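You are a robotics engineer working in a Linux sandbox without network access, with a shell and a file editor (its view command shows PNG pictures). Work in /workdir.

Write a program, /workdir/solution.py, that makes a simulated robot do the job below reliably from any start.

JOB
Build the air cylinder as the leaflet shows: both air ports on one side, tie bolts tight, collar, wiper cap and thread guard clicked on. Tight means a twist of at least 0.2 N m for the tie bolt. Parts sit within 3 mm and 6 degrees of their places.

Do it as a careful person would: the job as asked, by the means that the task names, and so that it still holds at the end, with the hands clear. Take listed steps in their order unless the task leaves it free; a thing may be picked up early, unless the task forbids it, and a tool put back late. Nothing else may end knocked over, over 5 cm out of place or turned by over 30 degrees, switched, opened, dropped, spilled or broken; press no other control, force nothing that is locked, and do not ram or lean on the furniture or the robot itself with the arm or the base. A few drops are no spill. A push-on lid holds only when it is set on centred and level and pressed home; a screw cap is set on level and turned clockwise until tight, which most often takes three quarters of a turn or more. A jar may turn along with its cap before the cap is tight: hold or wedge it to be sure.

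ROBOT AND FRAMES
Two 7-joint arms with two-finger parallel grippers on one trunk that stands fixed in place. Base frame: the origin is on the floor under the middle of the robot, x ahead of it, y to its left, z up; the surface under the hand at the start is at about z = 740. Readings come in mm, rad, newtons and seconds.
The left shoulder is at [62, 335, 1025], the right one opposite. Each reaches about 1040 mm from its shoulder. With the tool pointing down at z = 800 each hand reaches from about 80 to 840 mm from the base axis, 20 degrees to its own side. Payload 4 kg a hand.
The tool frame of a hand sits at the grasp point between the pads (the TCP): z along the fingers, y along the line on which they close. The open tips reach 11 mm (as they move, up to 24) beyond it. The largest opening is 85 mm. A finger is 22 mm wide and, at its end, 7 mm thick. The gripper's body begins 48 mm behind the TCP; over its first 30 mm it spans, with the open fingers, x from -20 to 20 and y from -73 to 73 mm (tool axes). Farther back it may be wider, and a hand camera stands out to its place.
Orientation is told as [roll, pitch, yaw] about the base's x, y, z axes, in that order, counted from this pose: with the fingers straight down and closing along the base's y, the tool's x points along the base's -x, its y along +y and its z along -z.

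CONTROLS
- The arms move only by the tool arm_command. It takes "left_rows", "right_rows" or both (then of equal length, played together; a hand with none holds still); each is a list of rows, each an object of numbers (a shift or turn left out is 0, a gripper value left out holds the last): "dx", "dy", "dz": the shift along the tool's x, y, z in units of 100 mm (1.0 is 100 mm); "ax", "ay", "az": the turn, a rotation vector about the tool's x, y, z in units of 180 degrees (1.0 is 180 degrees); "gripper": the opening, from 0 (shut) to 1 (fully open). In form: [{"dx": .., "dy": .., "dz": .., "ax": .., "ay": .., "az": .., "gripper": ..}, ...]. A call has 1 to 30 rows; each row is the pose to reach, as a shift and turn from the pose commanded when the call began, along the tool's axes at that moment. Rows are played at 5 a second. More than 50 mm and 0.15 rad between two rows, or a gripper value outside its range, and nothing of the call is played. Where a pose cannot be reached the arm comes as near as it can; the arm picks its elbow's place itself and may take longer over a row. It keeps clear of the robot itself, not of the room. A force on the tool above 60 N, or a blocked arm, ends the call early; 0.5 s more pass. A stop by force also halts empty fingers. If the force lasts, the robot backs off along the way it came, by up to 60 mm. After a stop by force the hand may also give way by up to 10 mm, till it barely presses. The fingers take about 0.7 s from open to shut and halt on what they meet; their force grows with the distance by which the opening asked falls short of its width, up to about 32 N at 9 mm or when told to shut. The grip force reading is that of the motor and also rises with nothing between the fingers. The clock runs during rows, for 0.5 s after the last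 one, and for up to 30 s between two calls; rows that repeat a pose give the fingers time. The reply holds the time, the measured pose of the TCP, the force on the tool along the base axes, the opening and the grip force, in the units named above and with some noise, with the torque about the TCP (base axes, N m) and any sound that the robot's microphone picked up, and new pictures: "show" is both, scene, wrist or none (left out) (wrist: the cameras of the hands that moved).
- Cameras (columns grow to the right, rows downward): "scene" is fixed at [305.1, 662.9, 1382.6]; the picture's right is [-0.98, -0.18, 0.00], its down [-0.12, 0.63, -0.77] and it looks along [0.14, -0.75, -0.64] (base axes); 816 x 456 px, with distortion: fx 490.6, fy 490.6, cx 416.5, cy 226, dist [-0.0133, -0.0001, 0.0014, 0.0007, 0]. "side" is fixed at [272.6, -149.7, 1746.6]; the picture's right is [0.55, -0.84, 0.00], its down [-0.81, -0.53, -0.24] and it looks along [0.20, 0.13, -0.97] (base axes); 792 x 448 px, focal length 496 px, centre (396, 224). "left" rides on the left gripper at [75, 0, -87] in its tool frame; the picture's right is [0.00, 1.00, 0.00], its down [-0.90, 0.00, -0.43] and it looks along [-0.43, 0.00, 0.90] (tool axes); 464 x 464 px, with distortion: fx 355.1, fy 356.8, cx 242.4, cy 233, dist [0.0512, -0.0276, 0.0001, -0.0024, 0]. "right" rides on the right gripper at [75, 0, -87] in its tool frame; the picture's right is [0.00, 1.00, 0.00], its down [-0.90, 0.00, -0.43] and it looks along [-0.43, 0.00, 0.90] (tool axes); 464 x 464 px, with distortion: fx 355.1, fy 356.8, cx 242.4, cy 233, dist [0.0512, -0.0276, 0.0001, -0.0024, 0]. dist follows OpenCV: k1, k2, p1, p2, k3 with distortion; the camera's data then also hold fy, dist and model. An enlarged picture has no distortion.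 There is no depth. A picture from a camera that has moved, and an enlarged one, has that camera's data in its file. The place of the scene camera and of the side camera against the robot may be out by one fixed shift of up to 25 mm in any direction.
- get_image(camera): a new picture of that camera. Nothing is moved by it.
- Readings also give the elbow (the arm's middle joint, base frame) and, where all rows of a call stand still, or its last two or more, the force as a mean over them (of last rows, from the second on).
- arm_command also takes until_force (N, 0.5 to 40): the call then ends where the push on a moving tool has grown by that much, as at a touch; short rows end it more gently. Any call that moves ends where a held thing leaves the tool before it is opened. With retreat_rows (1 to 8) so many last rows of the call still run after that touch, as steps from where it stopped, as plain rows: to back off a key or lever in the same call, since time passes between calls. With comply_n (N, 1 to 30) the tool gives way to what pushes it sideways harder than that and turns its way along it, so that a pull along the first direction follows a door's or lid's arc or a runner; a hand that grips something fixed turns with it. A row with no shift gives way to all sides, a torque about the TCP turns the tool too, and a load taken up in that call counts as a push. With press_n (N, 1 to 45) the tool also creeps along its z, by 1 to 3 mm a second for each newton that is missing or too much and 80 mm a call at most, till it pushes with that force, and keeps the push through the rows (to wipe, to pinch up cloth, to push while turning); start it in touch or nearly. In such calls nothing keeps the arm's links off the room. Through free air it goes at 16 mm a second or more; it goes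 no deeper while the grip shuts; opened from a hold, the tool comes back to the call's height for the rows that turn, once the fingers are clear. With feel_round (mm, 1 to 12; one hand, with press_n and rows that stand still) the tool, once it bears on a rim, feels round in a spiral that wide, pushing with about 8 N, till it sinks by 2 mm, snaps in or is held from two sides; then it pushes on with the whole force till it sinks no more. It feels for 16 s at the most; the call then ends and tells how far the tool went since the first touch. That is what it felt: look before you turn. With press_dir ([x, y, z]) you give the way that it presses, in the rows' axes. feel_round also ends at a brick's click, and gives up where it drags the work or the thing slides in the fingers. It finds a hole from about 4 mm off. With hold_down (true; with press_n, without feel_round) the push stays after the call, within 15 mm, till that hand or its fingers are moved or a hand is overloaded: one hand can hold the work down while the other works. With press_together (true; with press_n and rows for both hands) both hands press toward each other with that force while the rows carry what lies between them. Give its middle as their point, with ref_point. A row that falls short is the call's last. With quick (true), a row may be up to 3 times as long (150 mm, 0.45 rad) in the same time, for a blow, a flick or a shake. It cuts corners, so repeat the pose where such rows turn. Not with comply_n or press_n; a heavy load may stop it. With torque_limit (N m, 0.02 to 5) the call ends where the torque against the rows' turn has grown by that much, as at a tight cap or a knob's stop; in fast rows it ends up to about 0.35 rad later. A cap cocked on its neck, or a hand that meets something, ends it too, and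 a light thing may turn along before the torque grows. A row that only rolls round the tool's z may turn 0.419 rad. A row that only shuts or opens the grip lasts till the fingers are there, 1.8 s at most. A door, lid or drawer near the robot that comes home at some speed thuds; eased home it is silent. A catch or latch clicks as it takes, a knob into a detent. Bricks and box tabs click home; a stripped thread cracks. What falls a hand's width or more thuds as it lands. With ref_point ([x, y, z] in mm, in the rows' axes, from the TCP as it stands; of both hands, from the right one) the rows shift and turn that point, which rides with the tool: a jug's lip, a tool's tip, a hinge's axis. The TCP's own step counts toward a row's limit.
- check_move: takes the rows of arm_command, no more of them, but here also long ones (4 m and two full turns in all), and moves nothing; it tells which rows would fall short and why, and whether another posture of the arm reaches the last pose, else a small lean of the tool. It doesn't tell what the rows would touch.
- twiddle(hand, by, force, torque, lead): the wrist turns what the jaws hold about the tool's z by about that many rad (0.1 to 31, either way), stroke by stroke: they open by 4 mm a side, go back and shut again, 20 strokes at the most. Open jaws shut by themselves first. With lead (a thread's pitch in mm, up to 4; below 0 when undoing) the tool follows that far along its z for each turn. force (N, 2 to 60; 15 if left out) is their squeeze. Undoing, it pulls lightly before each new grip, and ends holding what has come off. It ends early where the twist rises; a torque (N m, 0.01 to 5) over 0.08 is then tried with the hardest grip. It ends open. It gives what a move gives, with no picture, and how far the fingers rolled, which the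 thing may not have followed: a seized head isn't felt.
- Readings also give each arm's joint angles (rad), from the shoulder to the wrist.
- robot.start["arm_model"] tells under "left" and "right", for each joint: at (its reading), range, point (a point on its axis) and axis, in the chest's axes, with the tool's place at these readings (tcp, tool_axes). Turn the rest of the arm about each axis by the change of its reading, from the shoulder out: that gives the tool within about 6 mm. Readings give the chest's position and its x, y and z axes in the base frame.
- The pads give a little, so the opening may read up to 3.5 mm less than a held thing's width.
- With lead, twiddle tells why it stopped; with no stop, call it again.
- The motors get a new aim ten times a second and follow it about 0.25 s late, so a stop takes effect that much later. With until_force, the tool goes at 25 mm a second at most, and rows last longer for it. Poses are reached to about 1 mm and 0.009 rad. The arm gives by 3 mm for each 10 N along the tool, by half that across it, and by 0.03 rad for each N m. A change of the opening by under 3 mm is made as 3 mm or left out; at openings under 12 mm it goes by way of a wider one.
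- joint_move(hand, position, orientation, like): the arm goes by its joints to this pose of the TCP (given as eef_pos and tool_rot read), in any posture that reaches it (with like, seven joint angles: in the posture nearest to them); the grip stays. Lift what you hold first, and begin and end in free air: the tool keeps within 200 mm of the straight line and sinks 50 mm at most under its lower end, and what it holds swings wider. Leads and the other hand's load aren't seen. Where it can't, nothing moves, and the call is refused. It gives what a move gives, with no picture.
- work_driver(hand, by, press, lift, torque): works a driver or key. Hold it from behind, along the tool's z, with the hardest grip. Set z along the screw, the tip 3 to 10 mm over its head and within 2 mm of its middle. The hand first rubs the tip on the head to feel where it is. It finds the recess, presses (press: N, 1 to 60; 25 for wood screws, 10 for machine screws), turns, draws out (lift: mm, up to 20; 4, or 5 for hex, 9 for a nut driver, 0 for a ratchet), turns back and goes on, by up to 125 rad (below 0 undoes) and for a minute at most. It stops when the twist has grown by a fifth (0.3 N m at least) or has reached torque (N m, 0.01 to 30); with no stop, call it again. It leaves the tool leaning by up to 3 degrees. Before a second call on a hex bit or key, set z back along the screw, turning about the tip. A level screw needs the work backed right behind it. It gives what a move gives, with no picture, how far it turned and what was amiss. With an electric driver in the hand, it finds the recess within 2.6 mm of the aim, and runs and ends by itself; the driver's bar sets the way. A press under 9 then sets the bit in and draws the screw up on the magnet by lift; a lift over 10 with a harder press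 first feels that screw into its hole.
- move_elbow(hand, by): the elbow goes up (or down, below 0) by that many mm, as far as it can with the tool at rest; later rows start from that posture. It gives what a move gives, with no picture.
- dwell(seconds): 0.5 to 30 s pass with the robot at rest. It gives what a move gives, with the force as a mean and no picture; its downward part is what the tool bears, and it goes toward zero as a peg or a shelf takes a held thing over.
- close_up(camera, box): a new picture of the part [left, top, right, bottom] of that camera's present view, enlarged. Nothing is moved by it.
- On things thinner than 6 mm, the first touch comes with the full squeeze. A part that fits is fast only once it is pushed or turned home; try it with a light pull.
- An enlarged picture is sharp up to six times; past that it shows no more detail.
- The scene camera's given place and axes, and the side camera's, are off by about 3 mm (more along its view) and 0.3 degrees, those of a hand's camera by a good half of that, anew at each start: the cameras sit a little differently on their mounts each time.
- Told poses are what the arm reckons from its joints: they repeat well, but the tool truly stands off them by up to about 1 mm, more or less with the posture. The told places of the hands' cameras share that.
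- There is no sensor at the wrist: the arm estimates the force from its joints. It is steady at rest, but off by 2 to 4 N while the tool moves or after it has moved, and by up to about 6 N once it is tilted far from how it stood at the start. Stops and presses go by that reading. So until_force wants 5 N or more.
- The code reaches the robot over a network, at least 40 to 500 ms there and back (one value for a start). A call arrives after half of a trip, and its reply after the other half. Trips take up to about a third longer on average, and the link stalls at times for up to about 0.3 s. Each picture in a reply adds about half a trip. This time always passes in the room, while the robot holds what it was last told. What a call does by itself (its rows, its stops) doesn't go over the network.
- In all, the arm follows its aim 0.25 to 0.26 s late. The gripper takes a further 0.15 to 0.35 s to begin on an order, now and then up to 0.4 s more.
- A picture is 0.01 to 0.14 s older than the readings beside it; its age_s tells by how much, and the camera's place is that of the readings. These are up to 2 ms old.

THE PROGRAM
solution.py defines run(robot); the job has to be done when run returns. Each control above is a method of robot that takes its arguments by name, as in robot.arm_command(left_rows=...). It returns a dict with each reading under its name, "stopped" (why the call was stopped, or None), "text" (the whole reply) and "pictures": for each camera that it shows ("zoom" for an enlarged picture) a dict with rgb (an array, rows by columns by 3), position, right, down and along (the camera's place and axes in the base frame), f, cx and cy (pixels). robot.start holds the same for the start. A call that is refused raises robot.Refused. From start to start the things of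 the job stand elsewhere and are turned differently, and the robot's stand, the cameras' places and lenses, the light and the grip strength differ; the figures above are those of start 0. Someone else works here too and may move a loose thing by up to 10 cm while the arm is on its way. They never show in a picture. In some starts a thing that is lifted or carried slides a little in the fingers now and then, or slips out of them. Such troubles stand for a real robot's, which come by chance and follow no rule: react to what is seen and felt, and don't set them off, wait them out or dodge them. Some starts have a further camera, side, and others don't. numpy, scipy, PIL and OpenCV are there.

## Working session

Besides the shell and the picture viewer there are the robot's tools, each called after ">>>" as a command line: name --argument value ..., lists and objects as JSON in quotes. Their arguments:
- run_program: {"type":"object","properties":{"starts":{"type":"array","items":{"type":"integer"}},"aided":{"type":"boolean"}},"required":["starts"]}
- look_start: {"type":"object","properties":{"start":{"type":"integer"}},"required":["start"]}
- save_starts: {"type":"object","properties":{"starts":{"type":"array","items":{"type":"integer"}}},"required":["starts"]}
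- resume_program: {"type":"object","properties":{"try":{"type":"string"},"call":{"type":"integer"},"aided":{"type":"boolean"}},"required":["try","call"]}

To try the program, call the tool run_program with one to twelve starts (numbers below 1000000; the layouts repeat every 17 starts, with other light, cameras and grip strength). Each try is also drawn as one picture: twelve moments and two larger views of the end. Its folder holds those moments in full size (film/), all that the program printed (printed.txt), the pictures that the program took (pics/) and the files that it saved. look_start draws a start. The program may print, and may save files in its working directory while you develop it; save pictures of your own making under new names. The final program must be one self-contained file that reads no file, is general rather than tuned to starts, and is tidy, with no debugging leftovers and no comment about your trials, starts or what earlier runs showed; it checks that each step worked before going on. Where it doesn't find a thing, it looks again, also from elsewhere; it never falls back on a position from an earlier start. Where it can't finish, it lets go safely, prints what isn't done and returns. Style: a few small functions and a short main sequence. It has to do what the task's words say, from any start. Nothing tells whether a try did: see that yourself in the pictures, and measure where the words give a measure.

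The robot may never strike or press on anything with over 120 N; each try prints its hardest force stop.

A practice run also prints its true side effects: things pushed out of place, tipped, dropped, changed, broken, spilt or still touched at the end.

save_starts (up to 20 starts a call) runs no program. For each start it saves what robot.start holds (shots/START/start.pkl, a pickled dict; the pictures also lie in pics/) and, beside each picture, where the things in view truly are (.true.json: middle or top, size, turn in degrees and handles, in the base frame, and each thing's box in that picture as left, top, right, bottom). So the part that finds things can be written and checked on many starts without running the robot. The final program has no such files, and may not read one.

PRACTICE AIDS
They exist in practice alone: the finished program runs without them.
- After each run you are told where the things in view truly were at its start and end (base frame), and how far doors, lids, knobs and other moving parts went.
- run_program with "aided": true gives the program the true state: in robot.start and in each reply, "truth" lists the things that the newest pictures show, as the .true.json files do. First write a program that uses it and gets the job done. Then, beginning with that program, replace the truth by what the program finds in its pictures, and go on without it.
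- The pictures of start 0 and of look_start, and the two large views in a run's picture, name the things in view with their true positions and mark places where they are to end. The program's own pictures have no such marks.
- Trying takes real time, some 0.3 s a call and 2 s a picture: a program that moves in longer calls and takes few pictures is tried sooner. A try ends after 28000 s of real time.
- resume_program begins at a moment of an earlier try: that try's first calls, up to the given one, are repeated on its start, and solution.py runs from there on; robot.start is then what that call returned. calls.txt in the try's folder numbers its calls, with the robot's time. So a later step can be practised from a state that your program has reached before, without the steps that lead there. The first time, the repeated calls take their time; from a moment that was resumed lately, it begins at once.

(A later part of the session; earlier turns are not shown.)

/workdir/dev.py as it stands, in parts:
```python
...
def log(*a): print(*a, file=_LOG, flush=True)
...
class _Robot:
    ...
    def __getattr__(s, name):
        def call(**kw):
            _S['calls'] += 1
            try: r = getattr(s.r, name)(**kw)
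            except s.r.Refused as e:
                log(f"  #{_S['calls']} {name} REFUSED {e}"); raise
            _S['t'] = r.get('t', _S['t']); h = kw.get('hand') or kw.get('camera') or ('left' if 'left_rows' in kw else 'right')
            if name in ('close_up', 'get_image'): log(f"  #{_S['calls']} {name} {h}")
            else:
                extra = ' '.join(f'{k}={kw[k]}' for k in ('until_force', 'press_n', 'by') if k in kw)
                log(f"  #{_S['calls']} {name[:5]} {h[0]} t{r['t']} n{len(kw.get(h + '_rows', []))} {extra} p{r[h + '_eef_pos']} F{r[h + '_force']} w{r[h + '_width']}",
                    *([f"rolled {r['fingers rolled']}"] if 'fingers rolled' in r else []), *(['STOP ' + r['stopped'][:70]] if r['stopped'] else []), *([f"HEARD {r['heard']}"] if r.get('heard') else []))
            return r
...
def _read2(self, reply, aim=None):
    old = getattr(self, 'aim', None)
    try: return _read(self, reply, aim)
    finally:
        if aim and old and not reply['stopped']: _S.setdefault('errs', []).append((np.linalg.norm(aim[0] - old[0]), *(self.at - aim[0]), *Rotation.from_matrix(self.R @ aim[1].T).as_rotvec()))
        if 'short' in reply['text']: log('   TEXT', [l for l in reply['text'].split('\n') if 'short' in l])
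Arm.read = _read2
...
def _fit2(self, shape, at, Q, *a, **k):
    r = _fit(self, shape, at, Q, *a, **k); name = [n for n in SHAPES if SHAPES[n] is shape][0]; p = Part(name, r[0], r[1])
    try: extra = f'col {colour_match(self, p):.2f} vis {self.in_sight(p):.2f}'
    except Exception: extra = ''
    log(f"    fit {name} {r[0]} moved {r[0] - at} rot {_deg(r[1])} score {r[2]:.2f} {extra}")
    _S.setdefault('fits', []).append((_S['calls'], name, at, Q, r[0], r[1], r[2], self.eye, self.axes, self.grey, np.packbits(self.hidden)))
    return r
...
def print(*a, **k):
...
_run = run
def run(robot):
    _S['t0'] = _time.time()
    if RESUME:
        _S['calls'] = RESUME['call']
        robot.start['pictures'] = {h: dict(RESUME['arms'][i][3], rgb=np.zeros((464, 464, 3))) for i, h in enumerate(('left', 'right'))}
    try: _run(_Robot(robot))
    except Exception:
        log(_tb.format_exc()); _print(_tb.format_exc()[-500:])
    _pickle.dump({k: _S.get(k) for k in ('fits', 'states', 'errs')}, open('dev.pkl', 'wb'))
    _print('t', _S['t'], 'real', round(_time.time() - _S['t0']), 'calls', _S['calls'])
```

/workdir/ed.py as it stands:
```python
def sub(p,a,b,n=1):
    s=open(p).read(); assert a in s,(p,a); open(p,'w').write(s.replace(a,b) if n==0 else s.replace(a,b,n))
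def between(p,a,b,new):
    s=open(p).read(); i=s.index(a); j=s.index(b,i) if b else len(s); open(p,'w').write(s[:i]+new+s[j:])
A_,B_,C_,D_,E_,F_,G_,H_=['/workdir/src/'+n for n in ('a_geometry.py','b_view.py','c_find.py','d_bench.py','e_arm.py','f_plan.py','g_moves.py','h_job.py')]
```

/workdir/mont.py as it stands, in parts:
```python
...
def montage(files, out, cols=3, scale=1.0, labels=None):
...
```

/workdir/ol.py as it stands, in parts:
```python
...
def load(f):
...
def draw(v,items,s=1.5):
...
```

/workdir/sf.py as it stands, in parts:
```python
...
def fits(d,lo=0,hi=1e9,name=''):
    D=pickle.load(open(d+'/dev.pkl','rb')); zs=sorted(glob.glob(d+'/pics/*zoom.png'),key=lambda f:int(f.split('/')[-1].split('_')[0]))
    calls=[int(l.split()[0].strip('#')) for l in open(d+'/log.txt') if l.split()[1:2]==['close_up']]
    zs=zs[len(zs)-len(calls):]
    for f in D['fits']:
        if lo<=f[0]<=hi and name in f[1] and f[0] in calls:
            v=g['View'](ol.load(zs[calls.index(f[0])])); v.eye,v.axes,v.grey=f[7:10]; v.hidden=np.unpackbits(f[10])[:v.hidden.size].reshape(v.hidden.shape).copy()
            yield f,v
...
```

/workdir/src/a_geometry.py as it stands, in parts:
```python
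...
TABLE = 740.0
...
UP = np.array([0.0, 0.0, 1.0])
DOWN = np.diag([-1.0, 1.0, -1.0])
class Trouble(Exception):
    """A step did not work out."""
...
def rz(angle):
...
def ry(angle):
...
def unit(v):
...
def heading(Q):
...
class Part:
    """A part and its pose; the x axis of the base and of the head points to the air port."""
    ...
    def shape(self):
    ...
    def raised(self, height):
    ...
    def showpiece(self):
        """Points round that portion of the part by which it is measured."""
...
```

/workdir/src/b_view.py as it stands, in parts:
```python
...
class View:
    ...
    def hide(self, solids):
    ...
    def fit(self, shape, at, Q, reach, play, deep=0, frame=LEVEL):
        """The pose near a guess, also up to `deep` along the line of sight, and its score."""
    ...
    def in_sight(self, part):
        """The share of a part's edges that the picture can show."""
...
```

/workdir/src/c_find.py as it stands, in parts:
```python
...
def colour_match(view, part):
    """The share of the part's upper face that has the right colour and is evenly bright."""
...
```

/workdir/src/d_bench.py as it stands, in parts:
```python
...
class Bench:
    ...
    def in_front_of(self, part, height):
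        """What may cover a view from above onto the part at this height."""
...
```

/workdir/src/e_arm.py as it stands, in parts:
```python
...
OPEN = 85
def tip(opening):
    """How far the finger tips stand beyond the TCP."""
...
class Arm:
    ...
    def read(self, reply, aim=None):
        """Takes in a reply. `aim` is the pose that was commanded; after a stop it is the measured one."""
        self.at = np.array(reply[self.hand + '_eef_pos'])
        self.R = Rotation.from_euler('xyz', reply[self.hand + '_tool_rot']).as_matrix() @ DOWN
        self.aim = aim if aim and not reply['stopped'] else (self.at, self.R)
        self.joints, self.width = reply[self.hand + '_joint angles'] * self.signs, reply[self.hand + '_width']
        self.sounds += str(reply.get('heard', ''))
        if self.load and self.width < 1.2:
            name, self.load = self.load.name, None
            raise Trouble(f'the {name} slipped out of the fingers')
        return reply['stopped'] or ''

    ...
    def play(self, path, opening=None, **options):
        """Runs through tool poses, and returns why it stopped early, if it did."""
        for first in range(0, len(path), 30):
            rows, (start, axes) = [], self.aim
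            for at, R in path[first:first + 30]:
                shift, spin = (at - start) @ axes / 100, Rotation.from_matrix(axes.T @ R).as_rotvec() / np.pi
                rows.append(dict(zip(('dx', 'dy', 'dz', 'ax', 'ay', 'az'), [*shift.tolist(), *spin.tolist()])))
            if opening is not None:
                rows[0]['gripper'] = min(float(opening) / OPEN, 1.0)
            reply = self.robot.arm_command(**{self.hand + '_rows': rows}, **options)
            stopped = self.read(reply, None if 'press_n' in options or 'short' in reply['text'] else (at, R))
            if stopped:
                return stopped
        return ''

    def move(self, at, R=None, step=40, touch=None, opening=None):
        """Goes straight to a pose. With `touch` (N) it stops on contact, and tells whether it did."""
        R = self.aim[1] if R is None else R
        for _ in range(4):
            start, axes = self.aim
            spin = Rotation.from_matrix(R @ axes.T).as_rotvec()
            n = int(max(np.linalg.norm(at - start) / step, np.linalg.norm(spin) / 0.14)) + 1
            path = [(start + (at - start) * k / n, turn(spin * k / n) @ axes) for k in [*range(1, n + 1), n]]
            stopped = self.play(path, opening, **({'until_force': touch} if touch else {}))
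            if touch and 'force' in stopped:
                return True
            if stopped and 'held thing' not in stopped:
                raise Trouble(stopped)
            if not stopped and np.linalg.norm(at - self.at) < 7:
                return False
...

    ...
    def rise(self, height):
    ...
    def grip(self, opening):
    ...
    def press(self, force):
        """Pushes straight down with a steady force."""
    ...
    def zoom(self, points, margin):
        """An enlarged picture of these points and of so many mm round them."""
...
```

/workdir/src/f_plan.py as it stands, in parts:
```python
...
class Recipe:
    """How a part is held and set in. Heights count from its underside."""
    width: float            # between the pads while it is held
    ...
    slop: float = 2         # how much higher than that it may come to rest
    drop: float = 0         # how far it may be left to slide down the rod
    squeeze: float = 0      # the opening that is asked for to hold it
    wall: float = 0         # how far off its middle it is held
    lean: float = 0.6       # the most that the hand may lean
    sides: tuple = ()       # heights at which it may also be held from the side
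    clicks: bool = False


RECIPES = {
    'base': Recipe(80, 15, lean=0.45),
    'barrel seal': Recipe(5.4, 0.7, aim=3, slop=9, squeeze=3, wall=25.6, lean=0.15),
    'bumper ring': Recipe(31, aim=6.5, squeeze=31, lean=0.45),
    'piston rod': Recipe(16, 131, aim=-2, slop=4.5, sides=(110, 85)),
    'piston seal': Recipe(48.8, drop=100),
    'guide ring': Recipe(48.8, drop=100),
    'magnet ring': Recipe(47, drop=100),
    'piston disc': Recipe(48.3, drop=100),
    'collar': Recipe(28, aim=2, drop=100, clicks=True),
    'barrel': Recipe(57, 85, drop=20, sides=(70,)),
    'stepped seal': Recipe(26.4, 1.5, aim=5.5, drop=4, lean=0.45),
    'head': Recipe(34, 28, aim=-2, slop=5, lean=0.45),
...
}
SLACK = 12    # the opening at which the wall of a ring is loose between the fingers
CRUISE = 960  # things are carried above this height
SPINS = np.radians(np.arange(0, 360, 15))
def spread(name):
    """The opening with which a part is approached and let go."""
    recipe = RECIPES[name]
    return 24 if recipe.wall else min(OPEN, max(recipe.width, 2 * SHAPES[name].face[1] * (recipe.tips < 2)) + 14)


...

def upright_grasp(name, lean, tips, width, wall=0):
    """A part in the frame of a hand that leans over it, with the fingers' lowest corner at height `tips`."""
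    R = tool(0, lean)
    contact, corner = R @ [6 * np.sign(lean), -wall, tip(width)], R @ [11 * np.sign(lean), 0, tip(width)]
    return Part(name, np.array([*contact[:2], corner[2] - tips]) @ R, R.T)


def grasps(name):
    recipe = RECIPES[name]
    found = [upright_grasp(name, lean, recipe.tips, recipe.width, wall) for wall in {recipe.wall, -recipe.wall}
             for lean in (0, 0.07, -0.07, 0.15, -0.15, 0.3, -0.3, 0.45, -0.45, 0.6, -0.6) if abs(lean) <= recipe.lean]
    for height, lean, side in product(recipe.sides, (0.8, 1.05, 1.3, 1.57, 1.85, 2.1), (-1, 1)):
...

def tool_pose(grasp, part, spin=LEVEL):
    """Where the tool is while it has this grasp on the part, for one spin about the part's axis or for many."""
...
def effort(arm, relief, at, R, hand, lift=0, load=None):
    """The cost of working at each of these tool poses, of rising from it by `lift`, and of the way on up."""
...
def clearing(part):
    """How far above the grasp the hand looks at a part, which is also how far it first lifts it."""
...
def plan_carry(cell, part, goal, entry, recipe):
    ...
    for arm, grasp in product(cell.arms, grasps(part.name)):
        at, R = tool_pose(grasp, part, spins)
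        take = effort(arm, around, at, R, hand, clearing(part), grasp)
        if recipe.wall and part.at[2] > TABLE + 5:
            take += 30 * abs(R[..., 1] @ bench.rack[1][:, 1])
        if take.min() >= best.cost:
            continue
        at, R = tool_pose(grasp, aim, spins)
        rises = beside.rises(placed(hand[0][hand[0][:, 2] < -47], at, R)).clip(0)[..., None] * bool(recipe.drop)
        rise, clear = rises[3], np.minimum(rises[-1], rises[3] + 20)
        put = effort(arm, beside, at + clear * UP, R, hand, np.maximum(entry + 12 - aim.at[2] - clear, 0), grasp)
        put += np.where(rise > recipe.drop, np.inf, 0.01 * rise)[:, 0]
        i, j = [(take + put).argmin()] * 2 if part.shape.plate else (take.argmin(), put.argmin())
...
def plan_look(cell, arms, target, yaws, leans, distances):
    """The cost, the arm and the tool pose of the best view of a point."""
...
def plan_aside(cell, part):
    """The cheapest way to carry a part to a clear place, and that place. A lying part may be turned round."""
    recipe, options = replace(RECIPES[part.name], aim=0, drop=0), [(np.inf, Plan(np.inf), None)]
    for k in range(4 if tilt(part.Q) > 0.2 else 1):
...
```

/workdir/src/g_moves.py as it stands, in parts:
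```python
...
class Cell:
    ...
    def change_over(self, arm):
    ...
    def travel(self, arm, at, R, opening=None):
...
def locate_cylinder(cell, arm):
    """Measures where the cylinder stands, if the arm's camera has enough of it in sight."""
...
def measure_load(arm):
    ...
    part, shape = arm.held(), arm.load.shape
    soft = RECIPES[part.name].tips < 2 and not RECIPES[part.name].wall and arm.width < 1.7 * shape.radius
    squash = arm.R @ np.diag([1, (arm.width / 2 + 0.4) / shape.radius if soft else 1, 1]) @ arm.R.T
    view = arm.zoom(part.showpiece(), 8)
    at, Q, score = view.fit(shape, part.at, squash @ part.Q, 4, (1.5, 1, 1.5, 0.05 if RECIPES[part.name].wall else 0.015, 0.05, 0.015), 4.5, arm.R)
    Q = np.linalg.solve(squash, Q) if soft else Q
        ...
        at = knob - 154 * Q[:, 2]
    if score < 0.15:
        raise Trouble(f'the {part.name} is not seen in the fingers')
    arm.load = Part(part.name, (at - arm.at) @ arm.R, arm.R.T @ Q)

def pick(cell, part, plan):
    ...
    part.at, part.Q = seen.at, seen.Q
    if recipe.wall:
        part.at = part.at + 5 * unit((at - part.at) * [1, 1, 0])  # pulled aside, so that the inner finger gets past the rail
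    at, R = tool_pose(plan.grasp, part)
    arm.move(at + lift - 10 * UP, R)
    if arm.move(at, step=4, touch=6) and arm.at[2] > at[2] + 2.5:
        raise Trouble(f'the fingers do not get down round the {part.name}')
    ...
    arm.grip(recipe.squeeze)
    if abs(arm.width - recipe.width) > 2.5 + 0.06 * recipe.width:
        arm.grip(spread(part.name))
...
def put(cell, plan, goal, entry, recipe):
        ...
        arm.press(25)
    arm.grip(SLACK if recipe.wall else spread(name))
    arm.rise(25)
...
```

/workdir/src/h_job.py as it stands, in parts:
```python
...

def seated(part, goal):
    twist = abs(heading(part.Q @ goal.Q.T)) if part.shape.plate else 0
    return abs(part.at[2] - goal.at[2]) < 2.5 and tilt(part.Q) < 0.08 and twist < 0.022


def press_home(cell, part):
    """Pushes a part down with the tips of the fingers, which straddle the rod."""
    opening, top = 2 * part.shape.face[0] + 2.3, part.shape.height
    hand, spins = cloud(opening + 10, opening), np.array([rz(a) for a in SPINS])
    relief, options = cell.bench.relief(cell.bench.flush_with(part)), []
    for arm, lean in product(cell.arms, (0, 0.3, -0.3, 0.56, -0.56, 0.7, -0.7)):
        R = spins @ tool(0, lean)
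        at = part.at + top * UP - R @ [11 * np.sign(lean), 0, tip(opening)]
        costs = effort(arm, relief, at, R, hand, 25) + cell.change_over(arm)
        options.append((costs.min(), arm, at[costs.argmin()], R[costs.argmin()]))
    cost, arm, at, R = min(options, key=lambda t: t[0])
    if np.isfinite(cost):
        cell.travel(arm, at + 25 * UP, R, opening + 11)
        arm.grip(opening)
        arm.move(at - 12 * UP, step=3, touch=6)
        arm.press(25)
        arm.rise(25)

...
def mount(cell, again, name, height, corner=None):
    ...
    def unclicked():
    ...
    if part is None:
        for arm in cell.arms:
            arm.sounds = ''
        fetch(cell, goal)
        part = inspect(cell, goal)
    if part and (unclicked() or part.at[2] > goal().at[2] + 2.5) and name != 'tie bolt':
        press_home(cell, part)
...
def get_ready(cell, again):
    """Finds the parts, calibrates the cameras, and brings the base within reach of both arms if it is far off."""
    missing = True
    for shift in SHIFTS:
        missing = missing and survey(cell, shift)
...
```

View /workdir/m1.png

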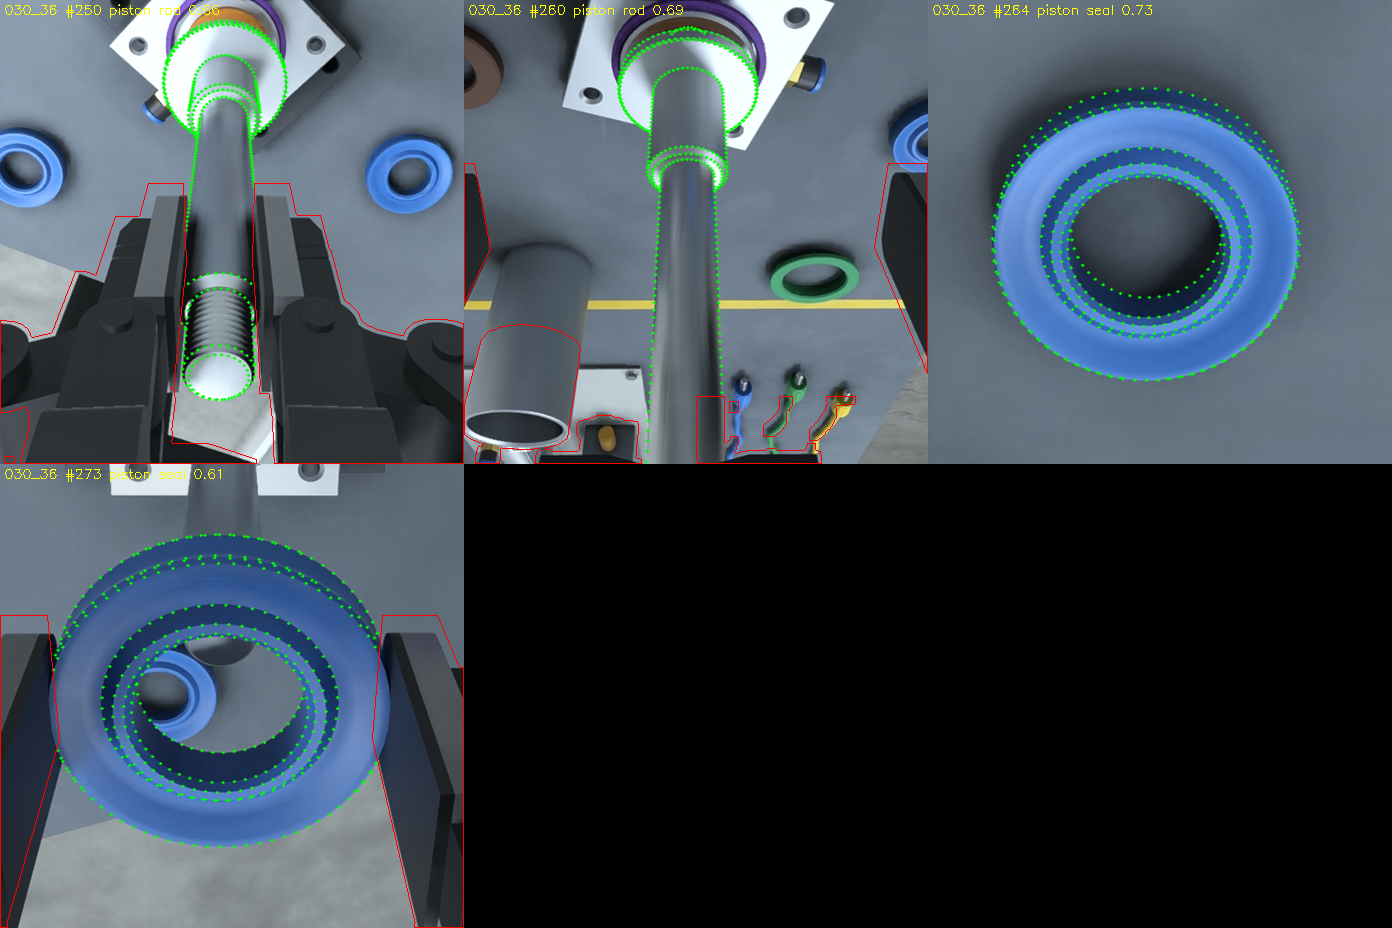

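```bash
cd /workdir && python3 - <<'E'
from ed import *
# --- inside grip for the barrel seal
sub(F_,"Recipe(5.4, 0.7, aim=3, slop=9, squeeze=3, wall=25.6, lean=0.15)","Recipe(31, 0.5, aim=3, slop=8, squeeze=35, lean=0, inside=True)")
sub(F_,"    wall: float = 0         # how far off its middle it is held\n","")
sub(F_,"    clicks: bool = False\n","    inside: bool = False    # held by its bore, so that it stays round\n    clicks: bool = False\n")
sub(F_,"return 24 if recipe.wall","return 26 if recipe.inside")
sub(F_,'''    found = [upright_grasp(name, lean, recipe.tips, recipe.width, wall) for wall in {recipe.wall, -recipe.wall}
''','''    found = [upright_grasp(name, lean, recipe.tips, recipe.width)
''')
sub(F_,"tips, width, wall=0):","tips, width):"); sub(F_,"np.sign(lean), -wall, tip","np.sign(lean), 0, tip")
sub(F_,'''        at, R = tool_pose(grasp, part, spins)
        take = effort(arm, around, at, R, hand, clearing(part), grasp)
        if recipe.wall and part.at[2] > TABLE + 5:
            take += 30 * abs(R[..., 1] @ bench.rack[1][:, 1])
''','''        take = effort(arm, around, *tool_pose(grasp, part, spins), hand, clearing(part), grasp)
''')
sub(F_,"SLACK = 12    # the opening at which the wall of a ring is loose between the fingers\n","")
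sub(F_,"Recipe(16, 131, aim=-2, slop=4.5,","Recipe(16, 131, aim=-4, slop=14,")
sub(G_,'''    if recipe.wall:
        part.at = part.at + 5 * unit((at - part.at) * [1, 1, 0])  # pulled aside, so that the inner finger gets past the rail
''','')
sub(G_,'''    if recipe.wall:
        arm.grip(SLACK)
        arm.move(at - 3.2 * UP, step=1.5, touch=6)
''','')
sub(G_,"    if arm.move(at, step=4, touch=6) and","    if arm.move(at - 4 * recipe.inside * UP, step=4, touch=6) and")
sub(G_,"arm.grip(SLACK if recipe.wall else spread(name))","arm.grip(spread(name))")
sub(G_,"0.05 if RECIPES[part.name].wall else 0.015","0.015")
sub(G_,"not RECIPES[part.name].wall","not RECIPES[part.name].inside")
sub(G_,"    if abs(arm.width - recipe.width) > 2.5 + 0.06 * recipe.width:","    if abs(arm.width - max(recipe.width, recipe.squeeze)) > 2.5 + 0.06 * recipe.width:")
sub(G_,'''    if score < 0.15:
        raise Trouble(f'the {part.name} is not seen in the fingers')
''','''    if score * colour_match(view, Part(part.name, at, squash @ Q)) < 0.1:
        raise Trouble(f'the {part.name} is not seen in the fingers')
''')
# --- aim tracking
sub(E_,'''`aim` is the pose that was commanded; after a stop it is the measured one."""''','''`aim` is the pose that was commanded, and is kept unless the tool has not got there."""''')
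sub(E_,"self.aim = aim if aim and not reply['stopped'] else (self.at, self.R)","self.aim = aim if aim and not reply['stopped'] and np.linalg.norm(aim[0] - self.at) < 2.5 else (self.at, self.R)")
sub(E_,"None if 'press_n' in options or 'short' in reply['text'] else (at, R))","(at, R))")
sub(E_,"if not stopped and np.linalg.norm(at - self.at) < 7:","if not stopped and np.linalg.norm(at - self.at) < 2.5:")
sub(H_,'''    missing = True
''','''    for arm in cell.arms:
        arm.read(cell.robot.move_elbow(hand=arm.hand, by=100))
    missing = True
''')
# --- dev: record replies
sub('dev.py',"            _S['t'] = r.get('t', _S['t']);","            _S.setdefault('replies', {})[_S['calls']] = (name, {k: ({c: {x: y for x, y in p.items() if x != 'rgb'} for c, p in v.items()} if k == 'pictures' else v) for k, v in r.items()})\n            _S['t'] = r.get('t', _S['t']);")
sub('dev.py',"('fits', 'states', 'errs')","('fits', 'states', 'errs', 'replies')")
sub('dev.py',"        if 'short' in reply['text']:","        if 'short' in reply['text'] or 'not reach' in reply['text']:")
sub('dev.py',"def run(robot):","""_judge = judge
def judge(view, part, reach):
    r = _judge(view, part, reach)
    if reach == 0.7: _S.setdefault('judged', []).append((r[0], r[1], view))
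    return r
_inspect = inspect
def inspect(cell, goal):
    _S['judged'] = []; r = _inspect(cell, goal)
    if _S['judged']:
        s, p, v = max(_S['judged'], key=lambda t: t[0]); log(f'   judged {s:.2f} dz {p.at[2] - goal().at[2]:.1f} col {colour_match(v, p):.2f} vis {v.in_sight(p):.2f}')
        if r is None: _S.setdefault('fits', []).append((_S['calls'], p.name, goal().at, p.Q, p.at, p.Q, s, v.eye, v.axes, v.grey, np.packbits(v.hidden)))
    return r
def run(robot):""")
E
cat > t9.py <<'E'
import sf,ol,glob,pickle,numpy as np,cv2
from mont import montage
g=sf.g; d='runs/030_start36'
zs=sorted(glob.glob(d+'/pics/*zoom.png')); calls=[int(l.split()[0].strip('#')) for l in open(d+'/log.txt') if l.split()[1:2]==['close_up']]
ims=[]
for c in (283,):
    f0=[f for f,v in sf.fits(d,c-1,c-1)][0]
    v=g['View'](ol.load(zs[calls.index(c)])); v.eye,v.axes,v.grey=f0[7:10]
    P=g['Part']; b=g['Bench'](); B=f0[4]*[1,1,0]+[0,0,740]
    b.built=[P('base',B,f0[5]),P('piston rod',B+[0,0,24],np.eye(3))]; b.fixtures=lambda:[]
    goal=P('piston seal',B+[0,0,53],np.eye(3)); v.hide(b.in_front_of(None,goal.at[2]+8.5))
    for h in (-3,0,1.5,3): s,p=g['judge'](v,goal.raised(h),0.7); print(h,s,g['colour_match'](v,p),v.in_sight(p))
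    im=ol.draw(v,[(goal.shape,goal.at,goal.Q,(0,255,0))],1.0); cv2.drawContours(im,cv2.findContours(v.hidden,cv2.RETR_LIST,cv2.CHAIN_APPROX_SIMPLE)[0],-1,(0,0,255),1); ims.append(im)
    ims.append(cv2.imread(zs[calls.index(c)-1]))
montage(ims,'m1.png',2)
E
python3 t9.py
```

```text
-3 0.0033505492377568584 0.06808541028215692 0.7687074829931972
0 0.006726749559790688 0.11458888748550985 0.7607223476297968
1.5 0.006422666872632457 0.12545310636699575 0.7375565610859729
3 1.631054762932382e-05 0.16587734353207728 0.6968325791855203
```

View /workdir/m1.png

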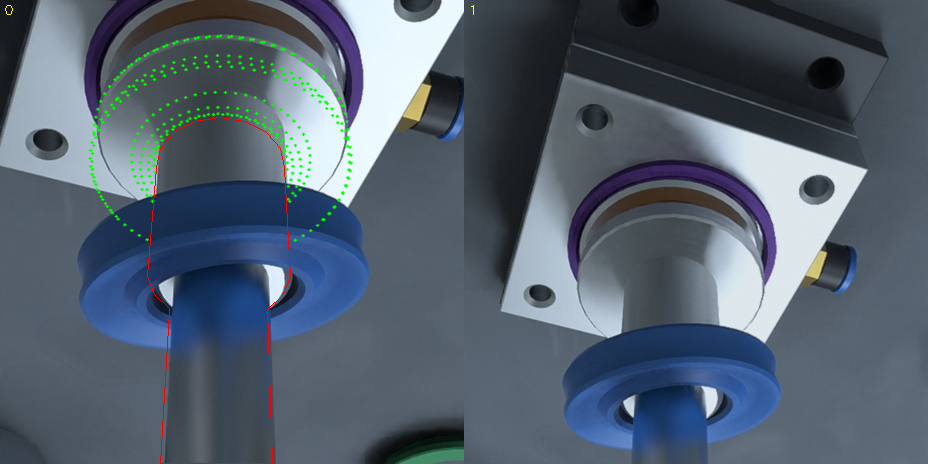

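```bash
cd /workdir && cat t4.py; python3 - <<'E'
from ed import *
sub(F_,"    drop: float = 0         # how far it may be left to slide down the rod\n","    free: float = 0         # the height on the cylinder from which it may be left to slide down\n")
for n,w in (('piston seal',48.8),('guide ring',48.8),('magnet ring',47)): sub(F_,f"Recipe({w}, drop=100)",f"Recipe({w}, free=84, lean=0.75)")
sub(F_,"Recipe(48.3, drop=100)","Recipe(48.3, free=180)"); sub(F_,"aim=2, drop=100","aim=2, free=180"); sub(F_,"85, drop=20","85, free=58"); sub(F_,"aim=5.5, drop=4","aim=5.5, free=138")
sub(F_,"0.6, -0.6) if","0.6, -0.6, 0.75, -0.75) if")
sub(F_,"* bool(recipe.drop)","* bool(recipe.free)")
sub(F_,"put += np.where(rise > recipe.drop, np.inf, 0.01 * rise)[:, 0]","put += (0.01 * rise + 8 * (rise > max(TABLE + recipe.free - aim.at[2], 0)))[:, 0]")
sub(F_,"aim=0, drop=0","aim=0, free=0"); sub(G_,"drop=0","free=0",0); sub(G_,"recipe.drop","recipe.free")
E
python3 t4.py 2>&1 | cut -c1-400 | tail -40
```

```text
# offline planner test
from ol import *
G=src(); globals().update(G)
import pickle,sys
class FR:
    class Refused(Exception): pass
    start=pickle.load(open('shots/0/start.pkl','rb'))
B=pickle.load(open('benches.pkl','rb'))
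def mk(s):
    c=Cell(FR()); b=c.bench; b.rack,b.leaflet=B[s][:2]; b.loose=[Part(*t) for t in B[s][2]]; b.built=[Part(*t) for t in B[s][3]]
    for a in c.arms: a.at=a.rest*1.
    return c
def lean(plan,part): 
    R=tool_pose(plan.grasp,part)[1]; return np.arccos(-R[2,2])
def one(s):
    c=mk(s); b=c.bench; out=[]; t0=time.time()
    base=b.base
    out.append(f'L{s%17} base {base.at[:2].round()} rem {remoteness(c,base.at):.0f}')
    if remoteness(c,base.at)>80:
        p,g=plan_aside(c,base); out.append(f'MOVE {g.at[:2].round()} {p.cost:.1f}'); b.built[0]=g
    line=[]
    for name,h,*corner in [*STACK,*[('tie bolt',30,k) for k in CROSSWISE],*TOP]:
        goal=seat(b,name,h,*corner); entry=max(x[:,2].max() for p in b.built for x in p.solids()) if name!='tie bolt' else 897
        plan,part=min(((plan_carry(c,p,goal,entry,RECIPES[name]),p) for p in b.loose if p.name==name),key=lambda t:t[0].cost)
        line.append(f'{name.split()[-1][:3]}:'+(f'{plan.arm.hand[0]}{plan.cost:.1f}'+(f'/{lean(plan,part):.2f}' if lean(plan,part)>0.01 else '') if plan.arm else 'NONE'+str(part.at[:2].round())))
        if plan.cost>8:
            d,g=plan_aside(c,part)
            if d.cost<plan.cost-6: b.loose.remove(part); b.loose.append(g); line[-1]+=f'[aside {d.cost:.1f}/{lean(d,part):.2f} {g.at[:2].round()}'; part=g; plan=plan_carry(c,g,goal,entry,RECIPES[name]); line[-1]+=f' then {plan.cost:.1f}]'
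        b.loose.remove(part)
        k=plan_look(c,c.arms,goal.point([0,0,goal.shape.face[2]]),SPINS,(0.3,.15,.45,0),(200,240,280,330))[0]
        if k>3: line[-1]+=f'(look {k:.1f})'
        b.built.append(goal)
    return ' '.join(out+[' '.join(line)+f' t{time.time()-t0:.0f}'])
if __name__=='__main__':
    from multiprocessing import Pool
    for r in Pool(os.cpu_count()).imap(one,sorted(B,key=lambda s:s%17)): print(r,flush=True)
L0 base [447. 127.] rem 0 sea:l0.8 rin:l1.0/0.07 rod:r1.8/0.15 sea:r3.7/0.60 rin:r3.8/0.60 rin:l3.0/0.75 sea:r3.7/0.60 dis:l1.6 col:l1.1 bar:l0.6 sea:l0.5 hea:r2.2/0.07 bol:l1.4/0.07 bol:l1.8/0.30 bol:r1.8/0.30 bol:l2.8/0.45 bus:r3.2 cap:r10.5/0.45[aside 1.8/0.30 [452. -26.] then 2.5] gua:r2.6/0.15 t8
L1 base [450.  60.] rem 0 sea:l0.8 rin:l0.9/0.07 rod:r1.4/0.07 sea:r3.3/0.60 rin:r3.4/0.75 rin:l3.0/0.75 sea:r3.2/0.75 dis:l1.5 col:r2.0/0.30 bar:l0.7 sea:l0.8 hea:r1.1 bol:r0.8 bol:r1.1/0.15 bol:r1.3/0.07 bol:r1.8/0.07 bus:r2.7 cap:l6.5 gua:r1.6 t8
L2 base [539.  83.] rem 13 sea:r1.2 rin:l1.0 rod:r2.6/0.45 sea:l3.1/0.75 rin:r3.0/0.75 rin:l3.9/0.60 sea:r3.1/0.60 dis:r1.0 col:r1.6/0.07 bar:l0.7 sea:l0.8/0.07 hea:r1.0 bol:r1.5/0.15 bol:r1.8/0.30 bol:r1.8/0.30 bol:r2.2/0.30 bus:r3.9 cap:r2.5 gua:r1.7 t9
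L3 base [517.  12.] rem 0 sea:r1.3 rin:l0.5 rod:r0.7 sea:r3.0/0.75 rin:r3.0/0.75 rin:l3.3/0.60 sea:r3.0/0.75 dis:r1.7/0.15 col:r1.7/0.15 bar:l0.6 sea:l0.5 hea:r2.0/0.30 bol:r1.4 bol:r1.5/0.30 bol:r1.9/0.30 bol:r1.5/0.15 bus:r2.5 cap:r2.9 gua:r2.0/0.07 t9
L4 base [520.  95.] rem 7 sea:l0.8 rin:l0.8/0.07 rod:r1.2/0.15 sea:r3.2/0.60 rin:r3.1/0.75 rin:l3.0/0.75 sea:r3.3/0.75 dis:r1.7 col:r1.5/0.07 bar:l0.6 sea:l0.7 hea:r1.7/0.30 bol:r1.1/0.15 bol:r1.5/0.30 bol:r2.0/0.15 bol:r2.4/0.30 bus:r3.1 cap:r2.8 gua:r1.4 t8
L5 base [604.  71.] rem 56 sea:r2.0 rin:l0.8 rod:r1.3/0.07 sea:r3.2/0.60 rin:l4.1/0.60 rin:l3.0/0.75 sea:r3.1/0.60 dis:r1.4/0.15 col:r1.7/0.15 bar:l1.8/0.30 sea:l0.5 hea:r2.4/0.45 bol:r1.9/0.30 bol:r2.1/0.45 bol:r2.8/0.45 bol:r2.1/0.30 bus:l3.0 cap:r4.3 gua:r1.9/0.15 t9
L6 base [ 622. -230.] rem 174 MOVE [436. 122.] 2.6 sea:r3.0 rin:l1.0 rod:r3.1/0.12 sea:l3.4/0.60 rin:r5.9/0.60 rin:l3.1/0.60 sea:r3.6/0.75 dis:l1.7/0.15 col:l1.4/0.07 bar:l1.3 sea:l0.7 hea:l0.8 bol:r1.9/0.15 bol:r2.4/0.30 bol:r2.3/0.15 bol:l2.9/0.45 bus:l3.4 cap:l2.5 gua:r3.1/0.30 t7
L7 base [623. -31.] rem 131 MOVE [434. -38.] 0.5 sea:r1.2 rin:r0.6 rod:r0.9 sea:l3.0/0.75 rin:l3.0/0.75 rin:l3.0/0.75 sea:l4.3/0.60 dis:l0.9 col:r1.1 bar:l1.5/0.15 sea:l0.5 hea:r0.8 bol:r1.3 bol:r1.3/0.07 bol:r1.6/0.07 bol:r1.6/0.07 bus:r2.5 cap:l6.3/0.60 gua:r1.5 t7
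L8 base [411. -32.] rem 0 sea:r1.3 rin:r1.4/0.30 rod:r0.5 sea:l3.4/0.75 rin:r4.7/0.60 rin:l3.1/0.75 sea:r3.9/0.60 dis:r2.8/0.07 col:r2.0/0.30 bar:r0.7 sea:l0.9/0.07 hea:r1.3/0.15 bol:r0.7 bol:r0.8 bol:r1.0 bol:r1.0 bus:r2.6 cap:r3.3 gua:r1.5 t7
L10 base [710.  31.] rem 439 MOVE [434. 135.] 2.2 sea:r2.4 rin:l0.5 rod:l1.8/0.30 sea:l3.3/0.60 rin:r3.8/0.75 rin:l3.5/0.60 sea:l3.9/0.75 dis:r2.2 col:l1.3/0.07 bar:l0.8 sea:l0.5 hea:r3.3/0.30 bol:r2.6/0.30 bol:r2.3/0.07 bol:l3.2/0.60 bol:r2.0/0.30 bus:l2.5 cap:l2.5 gua:r2.3 t7
L12 base [ 499. -123.] rem 10 sea:r1.4 rin:r0.9 rod:r2.4/0.45 sea:r3.0/0.75 rin:r3.1/0.60 rin:l3.0/0.75 sea:r3.4/0.75 dis:r4.9/0.07 col:r1.1 bar:l1.5/0.15 sea:l0.5 hea:r0.8 bol:r1.3 bol:r1.3 bol:r1.7/0.07 bol:r1.7/0.15 bus:r2.8 cap:l2.5 gua:r1.4 t7
L13 base [536.  19.] rem 0 sea:r1.2 rin:r0.5 rod:r2.1/0.30 sea:l3.0/0.75 rin:r3.0/0.75 rin:l3.1/0.60 sea:l3.3/0.75 dis:r2.2 col:r1.3 bar:l0.7 sea:l0.5 hea:r0.8 bol:r1.4/0.07 bol:r1.5/0.30 bol:r1.8/0.30 bol:r1.6/0.15 bus:l2.5 cap:l6.6 gua:r1.7 t8
L15 base [558.  30.] rem 0 sea:r1.5 rin:l0.8/0.07 rod:r1.0/0.15 sea:r3.4/0.75 rin:r3.4/0.60 rin:l3.4/0.75 sea:r7.8/0.60 dis:l1.7/0.15 col:l1.1 bar:l0.8 sea:l0.9/0.07 hea:r0.8 bol:r1.5/0.07 bol:r1.8/0.30 bol:r2.3/0.15 bol:r2.2/0.30 bus:l2.5 cap:r9.5/0.60 gua:r1.1 t9
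L16 base [554. -17.] rem 0 sea:r0.9 rin:l1.0/0.15 rod:NONE[ 724. -405.][aside 2.4/0.29 [ 385. -196.] then 5.0] sea:r3.0/0.75 rin:r3.0/0.75 rin:l3.0/0.75 sea:l3.0/0.75 dis:r1.5/0.15 col:r2.1/0.07 bar:l1.5/0.15 sea:l0.7 hea:r0.8 bol:r1.9/0.30 bol:r1.5/0.30 bol:r1.7/0.15 bol:r1.7/0.30 bus:l2.5 cap:r2.6 gua:r2.1/0.15 t10
```

```bash
cd /workdir && python3 - <<'E'
from ed import *
between(H_,"def inspect(","def seated(",'''def inspect(cell, goal):
    """Looks for a part on the cylinder, at or above the pose that `goal()` gives. None if it is seen from neither of two sides."""
    face, yaws = goal().shape.face[2] * UP, SPINS
    for _ in range(2):
        _, arm, at, R = plan_look(cell, cell.arms, goal().at + face + 10 * UP, yaws, (0.3, 0.15, 0.45, 0), (210, 250, 290, 330))
        cell.travel(arm, at, R, OPEN)
        locate_cylinder(cell, arm)
        home = goal()
        view = arm.zoom(np.vstack([home.showpiece(), home.raised(45).showpiece()]), 6)
        view.hide(cell.bench.in_front_of(None, (home.at + face)[2]))
        found = [judge(view, home.raised(h), 0.7) for h in np.arange(-3, 48, 1.5)]
        if max(score for score, _ in found) < 0.25 and home.shape.height < 15:
            found += [judge(view, Part(home.name, home.at + h * UP, rz(a) @ ry(slope)), 2.5)
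                      for h, a, slope in product(np.arange(1, 48, 3), SPINS[::3], (0.15, 0.3))]
        score, part = max(found, key=lambda t: t[0])
        if score > 0.12:
            return Part(part.name, *view.fit(part.shape, part.at, part.Q, 1, (0.4, 0.4, 2, 0.03, 0.03, 0.03))[:2])
        yaws = yaws[np.cos(yaws - heading(R @ DOWN)) < 0.4]


''')
sub(H_,'''def press_home(cell, part):
    """Pushes a part down with the tips of the fingers, which straddle the rod."""
''','''def press_home(cell, part, home):
    """Pushes a part down with the tips of the fingers, which straddle the rod; one of them meets its high side."""
''')
sub(H_,'''        at = part.at + top * UP - R @ [11 * np.sign(lean), 0, tip(opening)]
        costs = effort(arm, relief, at, R, hand, 25) + cell.change_over(arm)
''','''        at = home.at + top * UP - R @ [11 * np.sign(lean), 0, tip(opening)]
        costs = effort(arm, relief, at, R, hand, above) + cell.change_over(arm) + 20 * abs(spins[..., 0] @ part.Q[:, 2])
''')
sub(H_,'''part.shape.face[0] + 2.3, part.shape.height
''','''part.shape.face[0] + 2.3, part.shape.height
    above = part.at[2] - home.at[2] + 20
''')
sub(H_,'''        cell.travel(arm, at + 25 * UP, R, opening + 11)
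        arm.grip(opening)
        arm.move(at - 12 * UP, step=3, touch=6)
        arm.press(25)
        arm.rise(25)''','''        cell.travel(arm, at + above * UP, R, opening + 11)
        arm.grip(opening)
        arm.move(at - 3 * UP, step=3, touch=6)
        arm.press(25)
        arm.rise(15)
        arm.grip(opening + 11)''')
sub(H_,"press_home(cell, part)\n        part = inspect","press_home(cell, part, goal())\n        part = inspect")
sub(H_,"if part and (unclicked() or part.at[2] > goal().at[2] + 2.5) and","if part and (unclicked() or not seated(part, goal())) and")
sub(H_,"< 2.5 and tilt","< 3 and tilt")
sub('dev.py',"if reach == 0.7:","if reach in (0.7, 2.5):")
E
python3 build.py skip
```

```text
1492 lines
```

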